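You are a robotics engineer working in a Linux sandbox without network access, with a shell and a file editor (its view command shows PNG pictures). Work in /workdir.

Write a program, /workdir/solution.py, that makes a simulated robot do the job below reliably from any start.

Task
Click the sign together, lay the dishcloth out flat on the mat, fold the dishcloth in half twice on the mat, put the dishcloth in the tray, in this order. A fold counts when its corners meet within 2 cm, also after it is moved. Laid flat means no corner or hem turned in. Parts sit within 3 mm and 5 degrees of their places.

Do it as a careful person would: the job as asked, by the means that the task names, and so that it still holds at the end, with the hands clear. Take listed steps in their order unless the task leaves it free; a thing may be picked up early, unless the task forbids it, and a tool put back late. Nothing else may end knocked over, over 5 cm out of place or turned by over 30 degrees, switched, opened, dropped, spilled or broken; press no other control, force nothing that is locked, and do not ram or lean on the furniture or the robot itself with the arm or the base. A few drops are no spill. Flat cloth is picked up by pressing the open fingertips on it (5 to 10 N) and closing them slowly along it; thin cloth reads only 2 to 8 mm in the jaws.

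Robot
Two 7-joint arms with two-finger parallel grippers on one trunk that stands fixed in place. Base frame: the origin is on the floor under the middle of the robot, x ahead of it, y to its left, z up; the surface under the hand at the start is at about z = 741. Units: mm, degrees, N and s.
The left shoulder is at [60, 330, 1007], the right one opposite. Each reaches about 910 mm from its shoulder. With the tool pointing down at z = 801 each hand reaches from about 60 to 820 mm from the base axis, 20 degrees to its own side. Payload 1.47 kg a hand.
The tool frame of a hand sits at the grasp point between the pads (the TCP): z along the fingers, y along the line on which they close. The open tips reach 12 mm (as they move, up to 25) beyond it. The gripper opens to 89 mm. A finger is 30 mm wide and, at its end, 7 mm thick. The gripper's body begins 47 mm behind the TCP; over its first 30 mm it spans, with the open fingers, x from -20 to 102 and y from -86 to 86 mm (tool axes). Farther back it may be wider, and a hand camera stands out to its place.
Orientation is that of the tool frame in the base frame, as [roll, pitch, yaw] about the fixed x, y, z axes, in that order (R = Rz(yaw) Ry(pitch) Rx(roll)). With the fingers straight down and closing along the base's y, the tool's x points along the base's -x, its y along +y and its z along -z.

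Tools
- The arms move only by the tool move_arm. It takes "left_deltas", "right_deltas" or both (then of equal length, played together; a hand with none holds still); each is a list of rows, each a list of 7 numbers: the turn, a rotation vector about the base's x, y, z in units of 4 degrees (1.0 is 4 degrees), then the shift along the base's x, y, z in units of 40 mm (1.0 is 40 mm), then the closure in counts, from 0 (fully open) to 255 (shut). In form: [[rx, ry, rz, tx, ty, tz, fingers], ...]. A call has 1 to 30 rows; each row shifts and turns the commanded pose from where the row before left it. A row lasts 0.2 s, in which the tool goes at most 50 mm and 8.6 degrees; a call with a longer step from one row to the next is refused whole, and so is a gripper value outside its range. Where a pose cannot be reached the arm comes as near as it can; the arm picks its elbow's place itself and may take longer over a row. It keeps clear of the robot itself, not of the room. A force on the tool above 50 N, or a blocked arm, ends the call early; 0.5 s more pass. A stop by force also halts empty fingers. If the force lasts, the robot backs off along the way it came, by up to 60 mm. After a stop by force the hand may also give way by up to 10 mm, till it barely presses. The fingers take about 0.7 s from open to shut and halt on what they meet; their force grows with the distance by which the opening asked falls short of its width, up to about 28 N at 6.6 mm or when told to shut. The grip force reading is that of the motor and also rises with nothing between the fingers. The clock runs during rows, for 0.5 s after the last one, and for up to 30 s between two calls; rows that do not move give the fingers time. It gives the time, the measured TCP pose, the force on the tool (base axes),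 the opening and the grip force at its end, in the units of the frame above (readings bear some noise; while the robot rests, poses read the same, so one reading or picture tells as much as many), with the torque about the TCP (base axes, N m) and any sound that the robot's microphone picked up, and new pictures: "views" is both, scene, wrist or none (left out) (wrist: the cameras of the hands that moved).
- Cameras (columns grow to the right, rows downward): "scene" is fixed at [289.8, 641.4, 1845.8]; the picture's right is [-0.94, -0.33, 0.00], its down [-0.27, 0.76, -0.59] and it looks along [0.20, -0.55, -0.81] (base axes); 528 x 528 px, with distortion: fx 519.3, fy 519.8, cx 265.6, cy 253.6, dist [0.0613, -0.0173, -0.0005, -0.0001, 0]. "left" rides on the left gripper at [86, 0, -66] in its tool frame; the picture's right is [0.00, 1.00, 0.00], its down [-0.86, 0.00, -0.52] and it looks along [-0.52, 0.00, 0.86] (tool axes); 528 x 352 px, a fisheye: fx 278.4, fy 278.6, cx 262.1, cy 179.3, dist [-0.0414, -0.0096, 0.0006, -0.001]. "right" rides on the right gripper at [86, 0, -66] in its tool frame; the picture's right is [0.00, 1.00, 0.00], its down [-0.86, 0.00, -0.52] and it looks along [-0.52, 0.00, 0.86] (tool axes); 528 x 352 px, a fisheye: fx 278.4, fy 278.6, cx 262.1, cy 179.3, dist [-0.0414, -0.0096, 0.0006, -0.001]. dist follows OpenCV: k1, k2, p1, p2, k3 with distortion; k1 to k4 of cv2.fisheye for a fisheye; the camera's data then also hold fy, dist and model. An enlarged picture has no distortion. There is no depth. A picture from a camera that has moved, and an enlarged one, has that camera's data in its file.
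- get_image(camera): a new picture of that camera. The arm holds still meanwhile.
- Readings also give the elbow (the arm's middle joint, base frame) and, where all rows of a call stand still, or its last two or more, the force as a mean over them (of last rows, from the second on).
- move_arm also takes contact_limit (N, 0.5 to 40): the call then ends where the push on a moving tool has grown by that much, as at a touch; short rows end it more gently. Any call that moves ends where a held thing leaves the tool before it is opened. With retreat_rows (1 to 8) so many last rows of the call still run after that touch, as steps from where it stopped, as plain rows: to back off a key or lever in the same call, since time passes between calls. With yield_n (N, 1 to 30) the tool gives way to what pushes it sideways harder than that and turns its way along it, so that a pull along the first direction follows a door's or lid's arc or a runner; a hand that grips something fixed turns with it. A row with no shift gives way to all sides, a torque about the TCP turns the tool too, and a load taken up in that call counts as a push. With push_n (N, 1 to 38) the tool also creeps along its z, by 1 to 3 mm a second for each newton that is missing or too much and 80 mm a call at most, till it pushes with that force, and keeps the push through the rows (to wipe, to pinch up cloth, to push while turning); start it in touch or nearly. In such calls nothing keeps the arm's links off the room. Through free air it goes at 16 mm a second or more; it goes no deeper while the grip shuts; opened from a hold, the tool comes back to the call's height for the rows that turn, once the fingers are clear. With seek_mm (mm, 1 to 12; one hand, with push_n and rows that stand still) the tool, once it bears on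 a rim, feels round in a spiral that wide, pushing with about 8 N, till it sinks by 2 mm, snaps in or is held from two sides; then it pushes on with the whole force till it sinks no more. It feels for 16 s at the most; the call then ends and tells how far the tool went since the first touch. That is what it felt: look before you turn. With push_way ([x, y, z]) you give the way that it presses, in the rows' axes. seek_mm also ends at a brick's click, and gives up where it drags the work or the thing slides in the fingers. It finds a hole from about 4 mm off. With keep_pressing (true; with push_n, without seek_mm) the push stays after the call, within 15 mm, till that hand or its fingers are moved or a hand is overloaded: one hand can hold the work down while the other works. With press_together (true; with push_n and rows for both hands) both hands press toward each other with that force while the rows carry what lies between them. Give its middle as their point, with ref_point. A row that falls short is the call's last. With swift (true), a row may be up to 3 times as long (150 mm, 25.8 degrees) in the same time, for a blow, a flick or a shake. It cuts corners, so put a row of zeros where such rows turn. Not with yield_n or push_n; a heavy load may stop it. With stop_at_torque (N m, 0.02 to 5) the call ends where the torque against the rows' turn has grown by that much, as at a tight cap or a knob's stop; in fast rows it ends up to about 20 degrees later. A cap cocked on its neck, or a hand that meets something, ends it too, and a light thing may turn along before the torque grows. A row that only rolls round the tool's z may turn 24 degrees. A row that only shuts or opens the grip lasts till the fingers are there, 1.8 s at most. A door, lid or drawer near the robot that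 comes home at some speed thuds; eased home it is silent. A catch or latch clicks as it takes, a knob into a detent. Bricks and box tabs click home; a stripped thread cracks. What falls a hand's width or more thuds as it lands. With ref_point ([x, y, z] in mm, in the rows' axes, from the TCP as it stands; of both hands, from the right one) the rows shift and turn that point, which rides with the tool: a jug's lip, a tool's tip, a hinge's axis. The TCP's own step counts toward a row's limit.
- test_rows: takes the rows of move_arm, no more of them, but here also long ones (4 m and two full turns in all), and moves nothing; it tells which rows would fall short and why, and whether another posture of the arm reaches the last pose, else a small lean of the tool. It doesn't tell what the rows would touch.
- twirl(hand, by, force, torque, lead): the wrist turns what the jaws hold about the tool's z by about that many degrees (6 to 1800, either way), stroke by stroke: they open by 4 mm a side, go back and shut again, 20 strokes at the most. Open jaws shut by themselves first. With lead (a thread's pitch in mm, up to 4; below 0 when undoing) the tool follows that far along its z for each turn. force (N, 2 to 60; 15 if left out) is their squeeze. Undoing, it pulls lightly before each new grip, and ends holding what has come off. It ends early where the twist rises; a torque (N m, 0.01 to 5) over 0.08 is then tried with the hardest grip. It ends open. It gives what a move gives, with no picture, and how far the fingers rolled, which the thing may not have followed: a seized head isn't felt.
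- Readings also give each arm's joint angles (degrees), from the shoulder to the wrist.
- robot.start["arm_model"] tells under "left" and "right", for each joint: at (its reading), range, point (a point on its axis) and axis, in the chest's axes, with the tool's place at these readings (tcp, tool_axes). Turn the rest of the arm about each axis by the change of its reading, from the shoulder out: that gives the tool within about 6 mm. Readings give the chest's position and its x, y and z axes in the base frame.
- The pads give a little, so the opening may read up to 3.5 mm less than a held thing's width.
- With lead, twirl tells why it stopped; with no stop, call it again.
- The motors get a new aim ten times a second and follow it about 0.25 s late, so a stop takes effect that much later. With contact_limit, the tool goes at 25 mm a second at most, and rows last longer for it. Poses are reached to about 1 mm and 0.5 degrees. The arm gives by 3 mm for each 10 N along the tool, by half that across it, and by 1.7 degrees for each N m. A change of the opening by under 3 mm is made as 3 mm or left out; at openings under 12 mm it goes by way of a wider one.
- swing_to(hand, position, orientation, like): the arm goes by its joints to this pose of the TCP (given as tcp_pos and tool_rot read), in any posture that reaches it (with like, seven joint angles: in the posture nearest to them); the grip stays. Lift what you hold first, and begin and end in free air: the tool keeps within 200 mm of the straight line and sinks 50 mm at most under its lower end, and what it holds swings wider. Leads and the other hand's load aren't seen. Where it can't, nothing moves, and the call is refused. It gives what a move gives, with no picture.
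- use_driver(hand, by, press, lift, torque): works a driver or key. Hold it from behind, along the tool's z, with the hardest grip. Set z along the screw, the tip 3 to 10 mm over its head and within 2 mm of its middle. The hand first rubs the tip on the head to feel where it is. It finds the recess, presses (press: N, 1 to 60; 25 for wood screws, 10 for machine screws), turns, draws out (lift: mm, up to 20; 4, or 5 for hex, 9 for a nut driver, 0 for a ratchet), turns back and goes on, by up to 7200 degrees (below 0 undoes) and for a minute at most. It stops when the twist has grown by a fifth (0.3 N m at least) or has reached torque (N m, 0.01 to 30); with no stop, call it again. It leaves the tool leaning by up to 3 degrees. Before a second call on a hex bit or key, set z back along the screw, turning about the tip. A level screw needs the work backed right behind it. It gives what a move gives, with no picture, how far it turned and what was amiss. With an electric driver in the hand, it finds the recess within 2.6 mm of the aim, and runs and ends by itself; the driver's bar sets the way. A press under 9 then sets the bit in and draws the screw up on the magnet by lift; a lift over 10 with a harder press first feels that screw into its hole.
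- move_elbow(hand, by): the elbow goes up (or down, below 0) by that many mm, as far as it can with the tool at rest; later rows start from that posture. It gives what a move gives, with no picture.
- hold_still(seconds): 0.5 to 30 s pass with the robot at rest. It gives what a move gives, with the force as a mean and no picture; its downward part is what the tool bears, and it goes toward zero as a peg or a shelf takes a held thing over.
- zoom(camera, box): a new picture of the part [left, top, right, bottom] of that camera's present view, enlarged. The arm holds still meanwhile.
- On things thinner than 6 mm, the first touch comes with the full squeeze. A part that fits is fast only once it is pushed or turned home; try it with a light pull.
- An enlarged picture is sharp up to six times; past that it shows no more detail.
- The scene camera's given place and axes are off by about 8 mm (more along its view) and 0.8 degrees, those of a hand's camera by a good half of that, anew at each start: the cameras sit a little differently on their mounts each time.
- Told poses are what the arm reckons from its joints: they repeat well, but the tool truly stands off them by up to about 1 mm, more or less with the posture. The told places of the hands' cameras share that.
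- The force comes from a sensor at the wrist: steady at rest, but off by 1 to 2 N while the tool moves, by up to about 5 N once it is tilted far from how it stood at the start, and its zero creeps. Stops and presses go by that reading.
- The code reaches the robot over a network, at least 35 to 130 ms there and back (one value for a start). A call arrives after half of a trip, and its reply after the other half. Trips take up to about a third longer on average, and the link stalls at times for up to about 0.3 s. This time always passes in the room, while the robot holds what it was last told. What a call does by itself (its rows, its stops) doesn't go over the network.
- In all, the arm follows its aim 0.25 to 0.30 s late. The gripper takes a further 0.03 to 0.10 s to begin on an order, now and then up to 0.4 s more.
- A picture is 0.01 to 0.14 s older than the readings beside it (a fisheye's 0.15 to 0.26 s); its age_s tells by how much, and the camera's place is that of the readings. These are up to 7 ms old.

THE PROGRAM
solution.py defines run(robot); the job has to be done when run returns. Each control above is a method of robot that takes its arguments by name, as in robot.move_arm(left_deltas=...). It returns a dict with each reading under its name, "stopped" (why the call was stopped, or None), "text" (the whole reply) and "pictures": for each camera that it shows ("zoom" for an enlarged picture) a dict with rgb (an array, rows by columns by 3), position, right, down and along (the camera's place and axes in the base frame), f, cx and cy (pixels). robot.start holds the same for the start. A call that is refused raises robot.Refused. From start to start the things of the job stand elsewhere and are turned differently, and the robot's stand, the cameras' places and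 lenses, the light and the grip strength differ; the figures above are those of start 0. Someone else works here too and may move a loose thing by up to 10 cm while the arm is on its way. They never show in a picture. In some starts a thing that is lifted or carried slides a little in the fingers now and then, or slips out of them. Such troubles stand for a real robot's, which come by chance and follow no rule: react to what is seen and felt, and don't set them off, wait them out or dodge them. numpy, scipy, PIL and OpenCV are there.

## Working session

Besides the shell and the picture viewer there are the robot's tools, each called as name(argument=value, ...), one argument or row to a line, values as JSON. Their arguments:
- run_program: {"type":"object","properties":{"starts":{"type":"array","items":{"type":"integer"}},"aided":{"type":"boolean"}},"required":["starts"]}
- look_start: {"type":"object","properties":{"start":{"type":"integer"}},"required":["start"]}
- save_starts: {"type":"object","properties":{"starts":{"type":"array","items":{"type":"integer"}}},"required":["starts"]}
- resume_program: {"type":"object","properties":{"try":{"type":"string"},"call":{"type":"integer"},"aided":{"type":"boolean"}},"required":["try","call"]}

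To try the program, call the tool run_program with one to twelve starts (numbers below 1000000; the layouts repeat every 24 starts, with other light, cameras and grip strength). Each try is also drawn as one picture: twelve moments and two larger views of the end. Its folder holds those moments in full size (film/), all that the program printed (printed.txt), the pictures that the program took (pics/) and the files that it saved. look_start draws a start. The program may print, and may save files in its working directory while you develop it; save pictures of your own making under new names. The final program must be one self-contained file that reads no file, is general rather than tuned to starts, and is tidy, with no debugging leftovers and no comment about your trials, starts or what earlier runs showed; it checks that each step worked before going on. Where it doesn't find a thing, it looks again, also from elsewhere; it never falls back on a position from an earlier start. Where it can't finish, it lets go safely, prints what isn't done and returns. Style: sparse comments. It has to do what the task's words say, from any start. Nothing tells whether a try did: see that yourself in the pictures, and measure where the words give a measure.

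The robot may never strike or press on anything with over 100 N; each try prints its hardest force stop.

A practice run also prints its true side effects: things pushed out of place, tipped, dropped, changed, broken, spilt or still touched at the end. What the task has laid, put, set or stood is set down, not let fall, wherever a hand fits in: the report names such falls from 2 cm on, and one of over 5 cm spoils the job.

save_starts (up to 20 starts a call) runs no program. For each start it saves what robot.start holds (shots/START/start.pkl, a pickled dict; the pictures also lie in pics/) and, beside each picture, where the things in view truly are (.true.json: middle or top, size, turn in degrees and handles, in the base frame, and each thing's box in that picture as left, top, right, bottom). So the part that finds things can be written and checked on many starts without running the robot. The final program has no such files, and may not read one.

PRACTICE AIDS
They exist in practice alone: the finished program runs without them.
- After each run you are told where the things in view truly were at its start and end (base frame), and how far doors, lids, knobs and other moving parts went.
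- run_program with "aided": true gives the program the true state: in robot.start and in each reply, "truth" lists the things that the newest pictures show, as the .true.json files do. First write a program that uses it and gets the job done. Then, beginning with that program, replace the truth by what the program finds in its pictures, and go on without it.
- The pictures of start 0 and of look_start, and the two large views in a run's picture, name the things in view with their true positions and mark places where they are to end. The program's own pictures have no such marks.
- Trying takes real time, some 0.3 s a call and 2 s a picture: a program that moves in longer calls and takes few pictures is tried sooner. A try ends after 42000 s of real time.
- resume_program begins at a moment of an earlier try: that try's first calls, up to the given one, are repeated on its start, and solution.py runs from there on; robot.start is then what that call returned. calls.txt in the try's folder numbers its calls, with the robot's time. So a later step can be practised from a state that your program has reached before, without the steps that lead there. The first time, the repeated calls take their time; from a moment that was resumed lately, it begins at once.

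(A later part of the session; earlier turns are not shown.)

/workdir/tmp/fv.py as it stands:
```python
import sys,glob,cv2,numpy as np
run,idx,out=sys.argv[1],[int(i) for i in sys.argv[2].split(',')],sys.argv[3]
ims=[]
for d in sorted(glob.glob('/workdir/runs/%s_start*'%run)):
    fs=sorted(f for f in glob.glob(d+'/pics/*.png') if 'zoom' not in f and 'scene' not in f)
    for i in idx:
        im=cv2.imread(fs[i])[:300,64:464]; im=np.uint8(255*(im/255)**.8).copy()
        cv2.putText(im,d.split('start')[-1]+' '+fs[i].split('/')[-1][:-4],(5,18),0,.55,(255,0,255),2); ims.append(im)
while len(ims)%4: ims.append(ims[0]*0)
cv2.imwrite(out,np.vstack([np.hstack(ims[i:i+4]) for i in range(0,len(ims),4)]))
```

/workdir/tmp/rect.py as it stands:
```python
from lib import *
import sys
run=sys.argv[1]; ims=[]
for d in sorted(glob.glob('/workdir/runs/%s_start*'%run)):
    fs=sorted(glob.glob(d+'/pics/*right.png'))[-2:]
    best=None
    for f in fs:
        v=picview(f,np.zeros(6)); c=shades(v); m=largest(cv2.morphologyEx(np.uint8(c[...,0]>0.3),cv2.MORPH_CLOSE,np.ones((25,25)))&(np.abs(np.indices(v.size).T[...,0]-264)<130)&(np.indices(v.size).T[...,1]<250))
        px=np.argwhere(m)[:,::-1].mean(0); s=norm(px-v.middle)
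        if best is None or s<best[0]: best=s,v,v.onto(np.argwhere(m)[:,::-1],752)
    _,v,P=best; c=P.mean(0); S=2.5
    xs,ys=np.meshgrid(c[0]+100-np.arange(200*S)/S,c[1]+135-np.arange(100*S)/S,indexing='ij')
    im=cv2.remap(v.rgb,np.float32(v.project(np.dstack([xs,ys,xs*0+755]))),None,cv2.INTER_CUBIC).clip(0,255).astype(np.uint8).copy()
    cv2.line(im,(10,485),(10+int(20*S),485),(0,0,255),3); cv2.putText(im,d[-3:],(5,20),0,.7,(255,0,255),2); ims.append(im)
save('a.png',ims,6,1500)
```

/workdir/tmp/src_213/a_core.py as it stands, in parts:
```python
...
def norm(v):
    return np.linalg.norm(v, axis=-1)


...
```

run_program(
  starts=[309,310,311,312,313,314,315,316,317,318,319,320],
)

```text
start 309: the program ran to its end; ended at 842 s after 507 calls; force stops 0; side effects: none; picture: runs/222_start309/film.png
truly, at the start (base frame, mm): card frame middle [787.0, -276.0, 768.0], turned 92.0 degrees; offer card middle [685.0, 183.0, 778.0], turned -116.0 degrees; header clip middle [790.0, 311.0, 755.0], turned -82.0 degrees; sign post middle [626.0, -139.0, 749.0], turned 47.0 degrees; sign post middle [629.0, -279.0, 749.0], turned -42.0 degrees; dishcloth middle [414.0, 388.0, 740.0], its own corners [[208.0, 456.0, 683.0], [266.0, 192.0, 741.0], [646.0, 324.0, 741.0], [550.0, 588.0, 741.0]], 100% lying open; mat top [440.0, -50.0, 741.0], turned -90.0 degrees; show tray top [554.0, -489.0, 744.0], turned -91.0 degrees
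truly, at the end (base frame, mm): card frame middle [665.0, 50.0, 842.0], turned 90.0 degrees; offer card middle [665.0, 50.0, 860.0], turned 90.0 degrees; header clip middle [665.0, 50.0, 895.0], turned -89.0 degrees; sign post middle [665.0, 82.0, 790.0], turned -135.0 degrees; sign post middle [665.0, 18.0, 790.0], turned -160.0 degrees; dishcloth middle [475.0, -488.0, 750.0], its own corners [[528.0, -390.0, 760.0], [523.0, -386.0, 751.0], [529.0, -382.0, 750.0], [530.0, -386.0, 745.0]], 27% lying open; mat top [440.0, -50.0, 741.0], turned -90.0 degrees; show tray top [554.0, -489.0, 744.0], turned -91.0 degrees; tray middle [554.0, -489.0, 771.0], turned -91.0 degrees
Done.

start 310: the program ran to its end; ended at 814 s after 502 calls; force stops 0; side effects: none; picture: runs/222_start310/film.png
truly, at the start (base frame, mm): card frame middle [702.0, -204.0, 768.0], turned -170.0 degrees; offer card middle [639.0, 301.0, 778.0], turned -62.0 degrees; header clip middle [679.0, 409.0, 755.0], turned 107.0 degrees; sign post middle [761.0, -99.0, 749.0], turned -139.0 degrees; sign post middle [645.0, -81.0, 749.0], turned -127.0 degrees; dishcloth middle [405.0, 338.0, 739.0], its own corners [[227.0, 515.0, 731.0], [223.0, 237.0, 686.0], [576.0, 168.0, 742.0], [620.0, 446.0, 741.0]], 100% lying open; mat top [440.0, 0.0, 741.0], turned -90.0 degrees; show tray top [540.0, -423.0, 744.0], turned -98.0 degrees; tray middle [540.0, -423.0, 771.0], turned -98.0 degrees; card block middle [637.0, 301.0, 750.0], turned -62.0 degrees; sign foot middle [665.0, 100.0, 752.0], turned -90.0 degrees; leaflet middle [835.0, 168.0, 873.0], turned -90.0 degrees; stock carton middle [870.0, -520.0, 795.0], turned -90.0 degrees
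truly, at the end (base frame, mm): card frame middle [665.0, 99.0, 842.0], turned -89.0 degrees; offer card middle [665.0, 100.0, 860.0], turned -89.0 degrees; header clip middle [666.0, 99.0, 895.0], turned 91.0 degrees; sign post middle [665.0, 132.0, 790.0], turned -145.0 degrees; sign post middle [665.0, 68.0, 790.0], turned -150.0 degrees; dishcloth middle [468.0, -412.0, 750.0], its own corners [[533.0, -321.0, 761.0], [524.0, -314.0, 754.0], [527.0, -312.0, 753.0], [528.0, -315.0, 749.0]], 27% lying open; mat top [440.0, 0.0, 741.0], turned -90.0 degrees; show tray top [540.0, -423.0, 744.0], turned -98.0 degrees; tray middle [540.0, -423.0, 771.0], turned -98.0 degrees
Done.

start 311: the program ran to its end; ended at 939 s after 591 calls; force stops 0; side effects: none; picture: runs/222_start311/film.png
truly, at the start (base frame, mm): card frame middle [769.0, -265.0, 768.0], turned -172.0 degrees; offer card middle [757.0, 193.0, 778.0], turned -61.0 degrees; header clip middle [639.0, 404.0, 755.0], turned -21.0 degrees; sign post middle [698.0, -104.0, 749.0], turned 169.0 degrees; sign post middle [768.0, 85.0, 749.0], turned 62.0 degrees; dishcloth middle [460.0, 263.0, 740.0], its own corners [[267.0, 393.0, 703.0], [269.0, 112.0, 731.0], [666.0, 141.0, 741.0], [634.0, 399.0, 772.0]], 100% lying open; mat top [490.0, -50.0, 741.0], turned -90.0 degrees; show tray top [537.0, -486.0, 744.0], turned -103.0 degrees; tray middle [537.0, -486.0, 771.0], turned -103.0 degrees; card block middle [756.0, 192.0, 750.0], turned -61.0 degrees; sign foot middle [715.0, 50.0, 752.0], turned -90.0 degrees
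truly, at the end (base frame, mm): card frame middle [715.0, 50.0, 842.0], turned -90.0 degrees; offer card middle [715.0, 51.0, 860.0], turned -90.0 degrees; header clip middle [716.0, 51.0, 895.0], turned -91.0 degrees; sign post middle [715.0, 82.0, 790.0], turned -151.0 degrees; sign post middle [715.0, 18.0, 790.0], turned 175.0 degrees; dishcloth middle [463.0, -467.0, 750.0], its own corners [[534.0, -377.0, 756.0], [530.0, -377.0, 752.0], [534.0, -376.0, 751.0], [535.0, -378.0, 748.0]], 26% lying open; mat top [490.0, -50.0, 741.0], turned -90.0 degrees; show tray top [537.0, -486.0, 744.0], turned -103.0 degrees; tray middle [537.0, -486.0, 771.0], turned -103.0 degrees
Trying again: the right arm was stopped: stopped (right hand): the held thing left the tool; the commanded pose is now the measured one.
Trying again: the post slipped out of the fingers.
Done.

start 312: the program ran to its end; ended at 994 s after 594 calls; force stops 0; side effects: none; picture: runs/222_start312/film.png
truly, at the start (base frame, mm): card frame middle [678.0, -317.0, 769.0], turned -164.0 degrees; offer card middle [693.0, 149.0, 778.0], turned -87.0 degrees; header clip middle [689.0, 272.0, 755.0], turned 82.0 degrees; sign post middle [685.0, -209.0, 749.0], turned 176.0 degrees; sign post middle [670.0, -111.0, 749.0], turned 98.0 degrees; dishcloth middle [458.0, 253.0, 739.0], its own corners [[316.0, 462.0, 741.0], [273.0, 199.0, 674.0], [592.0, 52.0, 742.0], [691.0, 315.0, 741.0]], 100% lying open; mat top [490.0, -100.0, 741.0], turned -90.0 degrees; show tray top [545.0, -543.0, 744.0], turned -80.0 degrees; sign foot middle [715.0, 0.0, 752.0], turned -90.0 degrees; tray middle [545.0, -543.0, 771.0], turned -80.0 degrees; card block middle [691.0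, 149.0, 750.0], turned -87.0 degrees
truly, at the end (base frame, mm): card frame middle [715.0, 1.0, 842.0], turned -90.0 degrees; offer card middle [715.0, 1.0, 860.0], turned -90.0 degrees; header clip middle [714.0, 1.0, 895.0], turned 90.0 degrees; sign post middle [716.0, 32.0, 790.0], turned -154.0 degrees; sign post middle [715.0, -32.0, 790.0], turned -94.0 degrees; dishcloth middle [568.0, -536.0, 749.0], its own corners [[606.0, -433.0, 755.0], [603.0, -429.0, 754.0], [607.0, -425.0, 754.0], [609.0, -429.0, 747.0]], 27% lying open; mat top [490.0, -100.0, 741.0], turned -90.0 degrees; show tray top [545.0, -543.0, 744.0], turned -80.0 degrees; tray middle [545.0, -543.0, 771.0], turned -80.0 degrees
Trying again: the post has been moved.
Done.

start 313: the program ran to its end; ended at 928 s after 592 calls; force stops 0; side effects: none; picture: runs/222_start313/film.png
truly, at the start (base frame, mm): card frame middle [697.0, -111.0, 769.0], turned 155.0 degrees; offer card middle [720.0, 269.0, 778.0], turned -76.0 degrees; header clip middle [720.0, 394.0, 755.0], turned -136.0 degrees; sign post middle [685.0, 221.0, 750.0], turned -93.0 degrees; sign post middle [765.0, 160.0, 749.0], turned -97.0 degrees; dishcloth middle [477.0, 346.0, 741.0], its own corners [[274.0, 496.0, 736.0], [271.0, 214.0, 738.0], [672.0, 204.0, 741.0], [676.0, 479.0, 741.0]], 100% lying open; mat top [490.0, 0.0, 741.0], turned -90.0 degrees; show tray top [533.0, -393.0, 744.0], turned -91.0 degrees; card block middle [718.0, 269.0, 750.0], turned -76.0 degrees
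truly, at the end (base frame, mm): card frame middle [715.0, 100.0, 842.0], turned 90.0 degrees; offer card middle [714.0, 101.0, 860.0], turned -90.0 degrees; header clip middle [713.0, 100.0, 895.0], turned 90.0 degrees; sign post middle [715.0, 68.0, 790.0], turned -156.0 degrees; sign post middle [715.0, 132.0, 790.0], turned 137.0 degrees; dishcloth middle [471.0, -393.0, 750.0], its own corners [[521.0, -293.0, 757.0], [519.0, -291.0, 749.0], [522.0, -288.0, 747.0], [526.0, -292.0, 745.0]], 26% lying open; mat top [490.0, 0.0, 741.0], turned -90.0 degrees; show tray top [533.0, -393.0, 744.0], turned -91.0 degrees; tray middle [533.0, -393.0, 771.0], turned -91.0 degrees
Done.

start 314: the program ran to its end; ended at 1311 s after 778 calls; force stops 0; side effects: none; picture: runs/222_start314/film.png
truly, at the start (base frame, mm): card frame middle [746.0, -218.0, 768.0], turned 42.0 degrees; offer card middle [724.0, 163.0, 778.0], turned -62.0 degrees; header clip middle [749.0, 254.0, 755.0], turned -138.0 degrees; sign post middle [621.0, 190.0, 749.0], turned 124.0 degrees; sign post middle [667.0, -189.0, 749.0], turned -68.0 degrees; dishcloth middle [449.0, 237.0, 739.0], its own corners [[273.0, 397.0, 711.0], [276.0, 119.0, 690.0], [634.0, 90.0, 742.0], [655.0, 361.0, 741.0]], 95% lying open; mat top [490.0, -100.0, 741.0], turned -90.0 degrees; show tray top [610.0, -449.0, 744.0], turned -94.0 degrees; tray middle [610.0, -449.0, 771.0], turned -94.0 degrees; card block middle [723.0, 162.0, 750.0], turned -62.0 degrees
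truly, at the end (base frame, mm): card frame middle [715.0, 0.0, 842.0], turned 90.0 degrees; offer card middle [715.0, 1.0, 860.0], turned -90.0 degrees; header clip middle [716.0, 0.0, 895.0], turned 90.0 degrees; sign post middle [715.0, 32.0, 790.0], turned -126.0 degrees; sign post middle [715.0, -32.0, 790.0], turned -9.0 degrees; dishcloth middle [531.0, -445.0, 751.0], its own corners [[579.0, -344.0, 760.0], [572.0, -339.0, 753.0], [580.0, -339.0, 753.0], [583.0, -342.0, 748.0]], 26% lying open; mat top [490.0, -100.0, 741.0], turned -90.0 degrees; show tray top [610.0, -449.0, 744.0], turned -94.0 degrees; tray middle [610.0, -449.0, 771.0], turned -94.0 degrees
Trying again: the post has been moved.
Trying again: the post has been moved.
Trying again: the post has been moved.
Trying again: not all layers of the cloth were taken.
Done.

start 315: the program ran to its end; ended at 980 s after 598 calls; force stops 0; side effects: none; picture: runs/222_start315/film.png
truly, at the start (base frame, mm): card frame middle [620.0, -316.0, 769.0], turned -156.0 degrees; offer card middle [679.0, 106.0, 778.0], turned -88.0 degrees; header clip middle [637.0, 122.0, 755.0], turned -90.0 degrees; sign post middle [657.0, -143.0, 749.0], turned 165.0 degrees; sign post middle [663.0, -226.0, 749.0], turned -94.0 degrees; dishcloth middle [408.0, 213.0, 740.0], its own corners [[218.0, 345.0, 702.0], [217.0, 64.0, 725.0], [614.0, 87.0, 741.0], [593.0, 368.0, 741.0]], 100% lying open; mat top [440.0, -150.0, 741.0], turned -90.0 degrees; show tray top [544.0, -545.0, 744.0], turned -101.0 degrees; sign foot middle [665.0, -50.0, 752.0], turned -90.0 degrees; card block middle [677.0, 106.0, 750.0], turned -88.0 degrees
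truly, at the end (base frame, mm): card frame middle [665.0, -50.0, 842.0], turned -90.0 degrees; offer card middle [665.0, -49.0, 860.0], turned -90.0 degrees; header clip middle [666.0, -49.0, 895.0], turned 89.0 degrees; sign post middle [665.0, -83.0, 790.0], turned 114.0 degrees; sign post middle [665.0, -19.0, 790.0], turned 177.0 degrees; dishcloth middle [466.0, -533.0, 752.0], its own corners [[521.0, -434.0, 759.0], [521.0, -438.0, 753.0], [521.0, -430.0, 755.0], [523.0, -434.0, 748.0]], 26% lying open; mat top [440.0, -150.0, 741.0], turned -90.0 degrees; show tray top [544.0, -545.0, 744.0], turned -101.0 degrees; tray middle [544.0, -545.0, 771.0], turned -101.0 degrees
Trying again: the right hand did not arrive: stopped in row 1 (right hand): the held thing left the tool; the commanded pose is now the measured one.
Trying again: the post slipped out of the fingers.
Trying again: the right hand did not arrive: stopped in row 5 (right hand): the held thing left the tool; the commanded pose is now the measured one.
Trying again: the post slipped out of the fingers.
Done.

start 316: the program ran to its end; ended at 821 s after 520 calls; force stops 0; side effects: none; picture: runs/222_start316/film.png
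truly, at the start (base frame, mm): card frame middle [619.0, -209.0, 769.0], turned 18.0 degrees; offer card middle [644.0, 78.0, 778.0], turned -92.0 degrees; header clip middle [706.0, 148.0, 755.0], turned 96.0 degrees; sign post middle [659.0, -328.0, 749.0], turned 115.0 degrees; sign post middle [742.0, -320.0, 749.0], turned -153.0 degrees; dishcloth middle [402.0, 270.0, 739.0], its own corners [[249.0, 472.0, 741.0], [223.0, 204.0, 671.0], [547.0, 77.0, 742.0], [631.0, 345.0, 741.0]], 100% lying open; mat top [440.0, -150.0, 741.0], turned -90.0 degrees; show tray top [490.0, -585.0, 744.0], turned -92.0 degrees; tray middle [490.0, -585.0, 771.0], turned -92.0 degrees; sign foot middle [665.0, -50.0, 752.0], turned -90.0 degrees
truly, at the end (base frame, mm): card frame middle [665.0, -50.0, 842.0], turned 90.0 degrees; offer card middle [664.0, -49.0, 860.0], turned -90.0 degrees; header clip middle [664.0, -48.0, 895.0], turned 90.0 degrees; sign post middle [665.0, -82.0, 790.0], turned -25.0 degrees; sign post middle [665.0, -18.0, 790.0], turned -150.0 degrees; dishcloth middle [427.0, -581.0, 749.0], its own corners [[490.0, -486.0, 761.0], [486.0, -482.0, 748.0], [484.0, -485.0, 747.0], [488.0, -485.0, 745.0]], 27% lying open; mat top [440.0, -150.0, 741.0], turned -90.0 degrees; show tray top [490.0, -585.0, 744.0], turned -92.0 degrees; tray middle [490.0, -585.0, 771.0], turned -92.0 degrees
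Trying again: the foot has been moved.
Trying again: the post has been moved.
Done.

start 317: the program ran to its end; ended at 829 s after 504 calls; force stops 0; side effects: none; picture: runs/222_start317/film.png
truly, at the start (base frame, mm): card frame middle [683.0, -55.0, 768.0], turned -178.0 degrees; offer card middle [697.0, 162.0, 778.0], turned -103.0 degrees; header clip middle [634.0, 251.0, 755.0], turned 95.0 degrees; sign post middle [738.0, -223.0, 749.0], turned 125.0 degrees; sign post middle [677.0, -166.0, 749.0], turned -86.0 degrees; dishcloth middle [400.0, 307.0, 739.0], its own corners [[221.0, 406.0, 675.0], [227.0, 132.0, 738.0], [622.0, 213.0, 741.0], [561.0, 488.0, 741.0]], 100% lying open; mat top [440.0, -50.0, 741.0], turned -90.0 degrees; show tray top [524.0, -487.0, 744.0], turned -81.0 degrees; card block middle [696.0, 162.0, 750.0], turned -103.0 degrees; sign foot middle [665.0, 50.0, 752.0], turned -90.0 degrees; leaflet middle [855.0, 56.0, 873.0], turned -92.0 degrees; tray middle [524.0, -487.0, 771.0], turned -81.0 degrees
truly, at the end (base frame, mm): card frame middle [664.0, 49.0, 842.0], turned -90.0 degrees; offer card middle [665.0, 50.0, 860.0], turned -90.0 degrees; header clip middle [666.0, 50.0, 895.0], turned 91.0 degrees; sign post middle [665.0, 18.0, 790.0], turned -170.0 degrees; sign post middle [665.0, 82.0, 790.0], turned -150.0 degrees; dishcloth middle [515.0, -488.0, 750.0], its own corners [[549.0, -381.0, 756.0], [544.0, -379.0, 750.0], [550.0, -377.0, 749.0], [554.0, -379.0, 745.0]], 27% lying open; mat top [440.0, -50.0, 741.0], turned -90.0 degrees; show tray top [524.0, -487.0, 744.0], turned -81.0 degrees; tray middle [524.0, -487.0, 771.0], turned -81.0 degrees
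Done.

start 318: the program ran to its end; ended at 936 s after 556 calls; force stops 0; side effects: none; picture: runs/222_start318/film.png
truly, at the start (base frame, mm): card frame middle [730.0, -184.0, 768.0], turned 11.0 degrees; offer card middle [705.0, 273.0, 778.0], turned -88.0 degrees; header clip middle [632.0, 271.0, 755.0], turned 58.0 degrees; sign post middle [732.0, 163.0, 749.0], turned -108.0 degrees; sign post middle [698.0, 32.0, 749.0], turned -12.0 degrees; dishcloth middle [421.0, 375.0, 740.0], its own corners [[241.0, 553.0, 741.0], [213.0, 275.0, 709.0], [593.0, 205.0, 742.0], [638.0, 483.0, 741.0]], 100% lying open; mat top [440.0, 50.0, 741.0], turned -90.0 degrees; show tray top [475.0, -394.0, 744.0], turned -90.0 degrees; tray middle [475.0, -394.0, 771.0], turned -90.0 degrees; card block middle [703.0, 273.0, 750.0], turned -88.0 degrees; sign foot middle [665.0, 150.0, 752.0], turned -90.0 degrees
truly, at the end (base frame, mm): card frame middle [665.0, 150.0, 842.0], turned 90.0 degrees; offer card middle [666.0, 150.0, 860.0], turned -90.0 degrees; header clip middle [667.0, 150.0, 895.0], turned -89.0 degrees; sign post middle [665.0, 118.0, 790.0], turned 157.0 degrees; sign post middle [665.0, 182.0, 790.0], turned -177.0 degrees; dishcloth middle [442.0, -396.0, 750.0], its own corners [[497.0, -297.0, 756.0], [496.0, -298.0, 748.0], [496.0, -291.0, 746.0], [499.0, -296.0, 745.0]], 27% lying open; mat top [440.0, 50.0, 741.0], turned -90.0 degrees; show tray top [475.0, -394.0, 744.0], turned -90.0 degrees; tray middle [475.0, -394.0, 771.0], turned -90.0 degrees
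Done.

start 319: the program ran to its end; ended at 874 s after 553 calls; force stops 0; side effects: none; picture: runs/222_start319/film.png
truly, at the start (base frame, mm): card frame middle [712.0, -244.0, 768.0], turned 175.0 degrees; offer card middle [581.0, 219.0, 778.0], turned -60.0 degrees; header clip middle [592.0, 334.0, 755.0], turned -137.0 degrees; sign post middle [651.0, -147.0, 749.0], turned -98.0 degrees; sign post middle [597.0, -94.0, 749.0], turned 95.0 degrees; dishcloth middle [361.0, 337.0, 739.0], its own corners [[212.0, 542.0, 741.0], [173.0, 276.0, 679.0], [502.0, 141.0, 742.0], [592.0, 407.0, 741.0]], 100% lying open; mat top [390.0, -50.0, 741.0], turned -90.0 degrees; show tray top [499.0, -434.0, 744.0], turned -95.0 degrees; card block middle [579.0, 218.0, 750.0], turned -60.0 degrees; sign foot middle [615.0, 50.0, 752.0], turned -90.0 degrees; leaflet middle [812.0, 91.0, 873.0], turned -90.0 degrees
truly, at the end (base frame, mm): card frame middle [614.0, 50.0, 842.0], turned -90.0 degrees; offer card middle [614.0, 50.0, 860.0], turned -90.0 degrees; header clip middle [614.0, 50.0, 895.0], turned 90.0 degrees; sign post middle [615.0, 18.0, 790.0], turned -150.0 degrees; sign post middle [615.0, 82.0, 790.0], turned -146.0 degrees; dishcloth middle [421.0, -434.0, 751.0], its own corners [[476.0, -336.0, 757.0], [474.0, -335.0, 749.0], [477.0, -331.0, 747.0], [478.0, -333.0, 745.0]], 26% lying open; mat top [390.0, -50.0, 741.0], turned -90.0 degrees; show tray top [499.0, -434.0, 744.0], turned -95.0 degrees; tray middle [499.0, -434.0, 771.0], turned -95.0 degrees
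Done.

start 320: the program ran to its end; ended at 990 s after 605 calls; force stops 0; side effects: none; picture: runs/222_start320/film.png
truly, at the start (base frame, mm): card frame middle [684.0, -127.0, 768.0], turned -114.0 degrees; offer card middle [679.0, 257.0, 778.0], turned -88.0 degrees; header clip middle [702.0, 403.0, 755.0], turned 6.0 degrees; sign post middle [610.0, 261.0, 749.0], turned -27.0 degrees; sign post middle [803.0, -183.0, 749.0], turned 130.0 degrees; dishcloth middle [409.0, 314.0, 740.0], its own corners [[273.0, 526.0, 741.0], [222.0, 265.0, 677.0], [545.0, 121.0, 742.0], [633.0, 347.0, 741.0]], 97% lying open; mat top [440.0, 0.0, 741.0], turned -90.0 degrees; show tray top [522.0, -421.0, 744.0], turned -87.0 degrees; tray middle [522.0, -421.0, 771.0], turned -87.0 degrees; stock carton middle [870.0, -520.0, 795.0], turned -90.0 degrees
truly, at the end (base frame, mm): card frame middle [665.0, 99.0, 842.0], turned -89.0 degrees; offer card middle [665.0, 100.0, 860.0], turned -89.0 degrees; header clip middle [664.0, 100.0, 895.0], turned -89.0 degrees; sign post middle [665.0, 68.0, 790.0], turned 157.0 degrees; sign post middle [665.0, 132.0, 790.0], turned -116.0 degrees; dishcloth middle [463.0, -422.0, 750.0], its own corners [[517.0, -324.0, 763.0], [509.0, -317.0, 748.0], [515.0, -317.0, 746.0], [518.0, -322.0, 745.0]], 27% lying open; mat top [440.0, 0.0, 741.0], turned -90.0 degrees; show tray top [522.0, -421.0, 744.0], turned -87.0 degrees; tray middle [522.0, -421.0, 772.0], turned -87.0 degrees
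Done.
```

```bash
cd /workdir; cat > tmp/own222.py <<'E'
import numpy as np, itertools
C={309:[[528.0, -390.0, 760.0], [523.0, -386.0, 751.0], [529.0, -382.0, 750.0], [530.0, -386.0, 745.0]],
310:[[533.0, -321.0, 761.0], [524.0, -314.0, 754.0], [527.0, -312.0, 753.0], [528.0, -315.0, 749.0]],
311:[[534.0, -377.0, 756.0], [530.0, -377.0, 752.0], [534.0, -376.0, 751.0], [535.0, -378.0, 748.0]],
312:[[606.0, -433.0, 755.0], [603.0, -429.0, 754.0], [607.0, -425.0, 754.0], [609.0, -429.0, 747.0]],
313:[[521.0, -293.0, 757.0], [519.0, -291.0, 749.0], [522.0, -288.0, 747.0], [526.0, -292.0, 745.0]],
314:[[579.0, -344.0, 760.0], [572.0, -339.0, 753.0], [580.0, -339.0, 753.0], [583.0, -342.0, 748.0]],
315:[[521.0, -434.0, 759.0], [521.0, -438.0, 753.0], [521.0, -430.0, 755.0], [523.0, -434.0, 748.0]],
316:[[490.0, -486.0, 761.0], [486.0, -482.0, 748.0], [484.0, -485.0, 747.0], [488.0, -485.0, 745.0]],
317:[[549.0, -381.0, 756.0], [544.0, -379.0, 750.0], [550.0, -377.0, 749.0], [554.0, -379.0, 745.0]],
318:[[497.0, -297.0, 756.0], [496.0, -298.0, 748.0], [496.0, -291.0, 746.0], [499.0, -296.0, 745.0]],
319:[[476.0, -336.0, 757.0], [474.0, -335.0, 749.0], [477.0, -331.0, 747.0], [478.0, -333.0, 745.0]],
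320:[[517.0, -324.0, 763.0], [509.0, -317.0, 748.0], [515.0, -317.0, 746.0], [518.0, -322.0, 745.0]]}
for k,c in C.items():
    c=np.array(c); print(k, round(max(np.linalg.norm(a-b) for a,b in itertools.combinations(c,2)),1), round(max(np.linalg.norm((a-b)[:2]) for a,b in itertools.combinations(c,2)),1))
E
python3 tmp/own222.py; cd tmp; python3 rect.py 222; cd ..; python3 tmp/fv.py 222 -3 tmp/b.png; python3 tmp/fv.py 222 -15 tmp/c.png
```

```text
309 15.7 8.1
310 14.3 11.4
311 8.1 5.1
312 9.4 8.1
313 13.0 7.1
314 12.8 11.4
315 11.2 8.0
316 16.2 6.1
317 12.2 10.0
318 11.7 7.0
319 12.5 5.1
320 18.5 10.6
```

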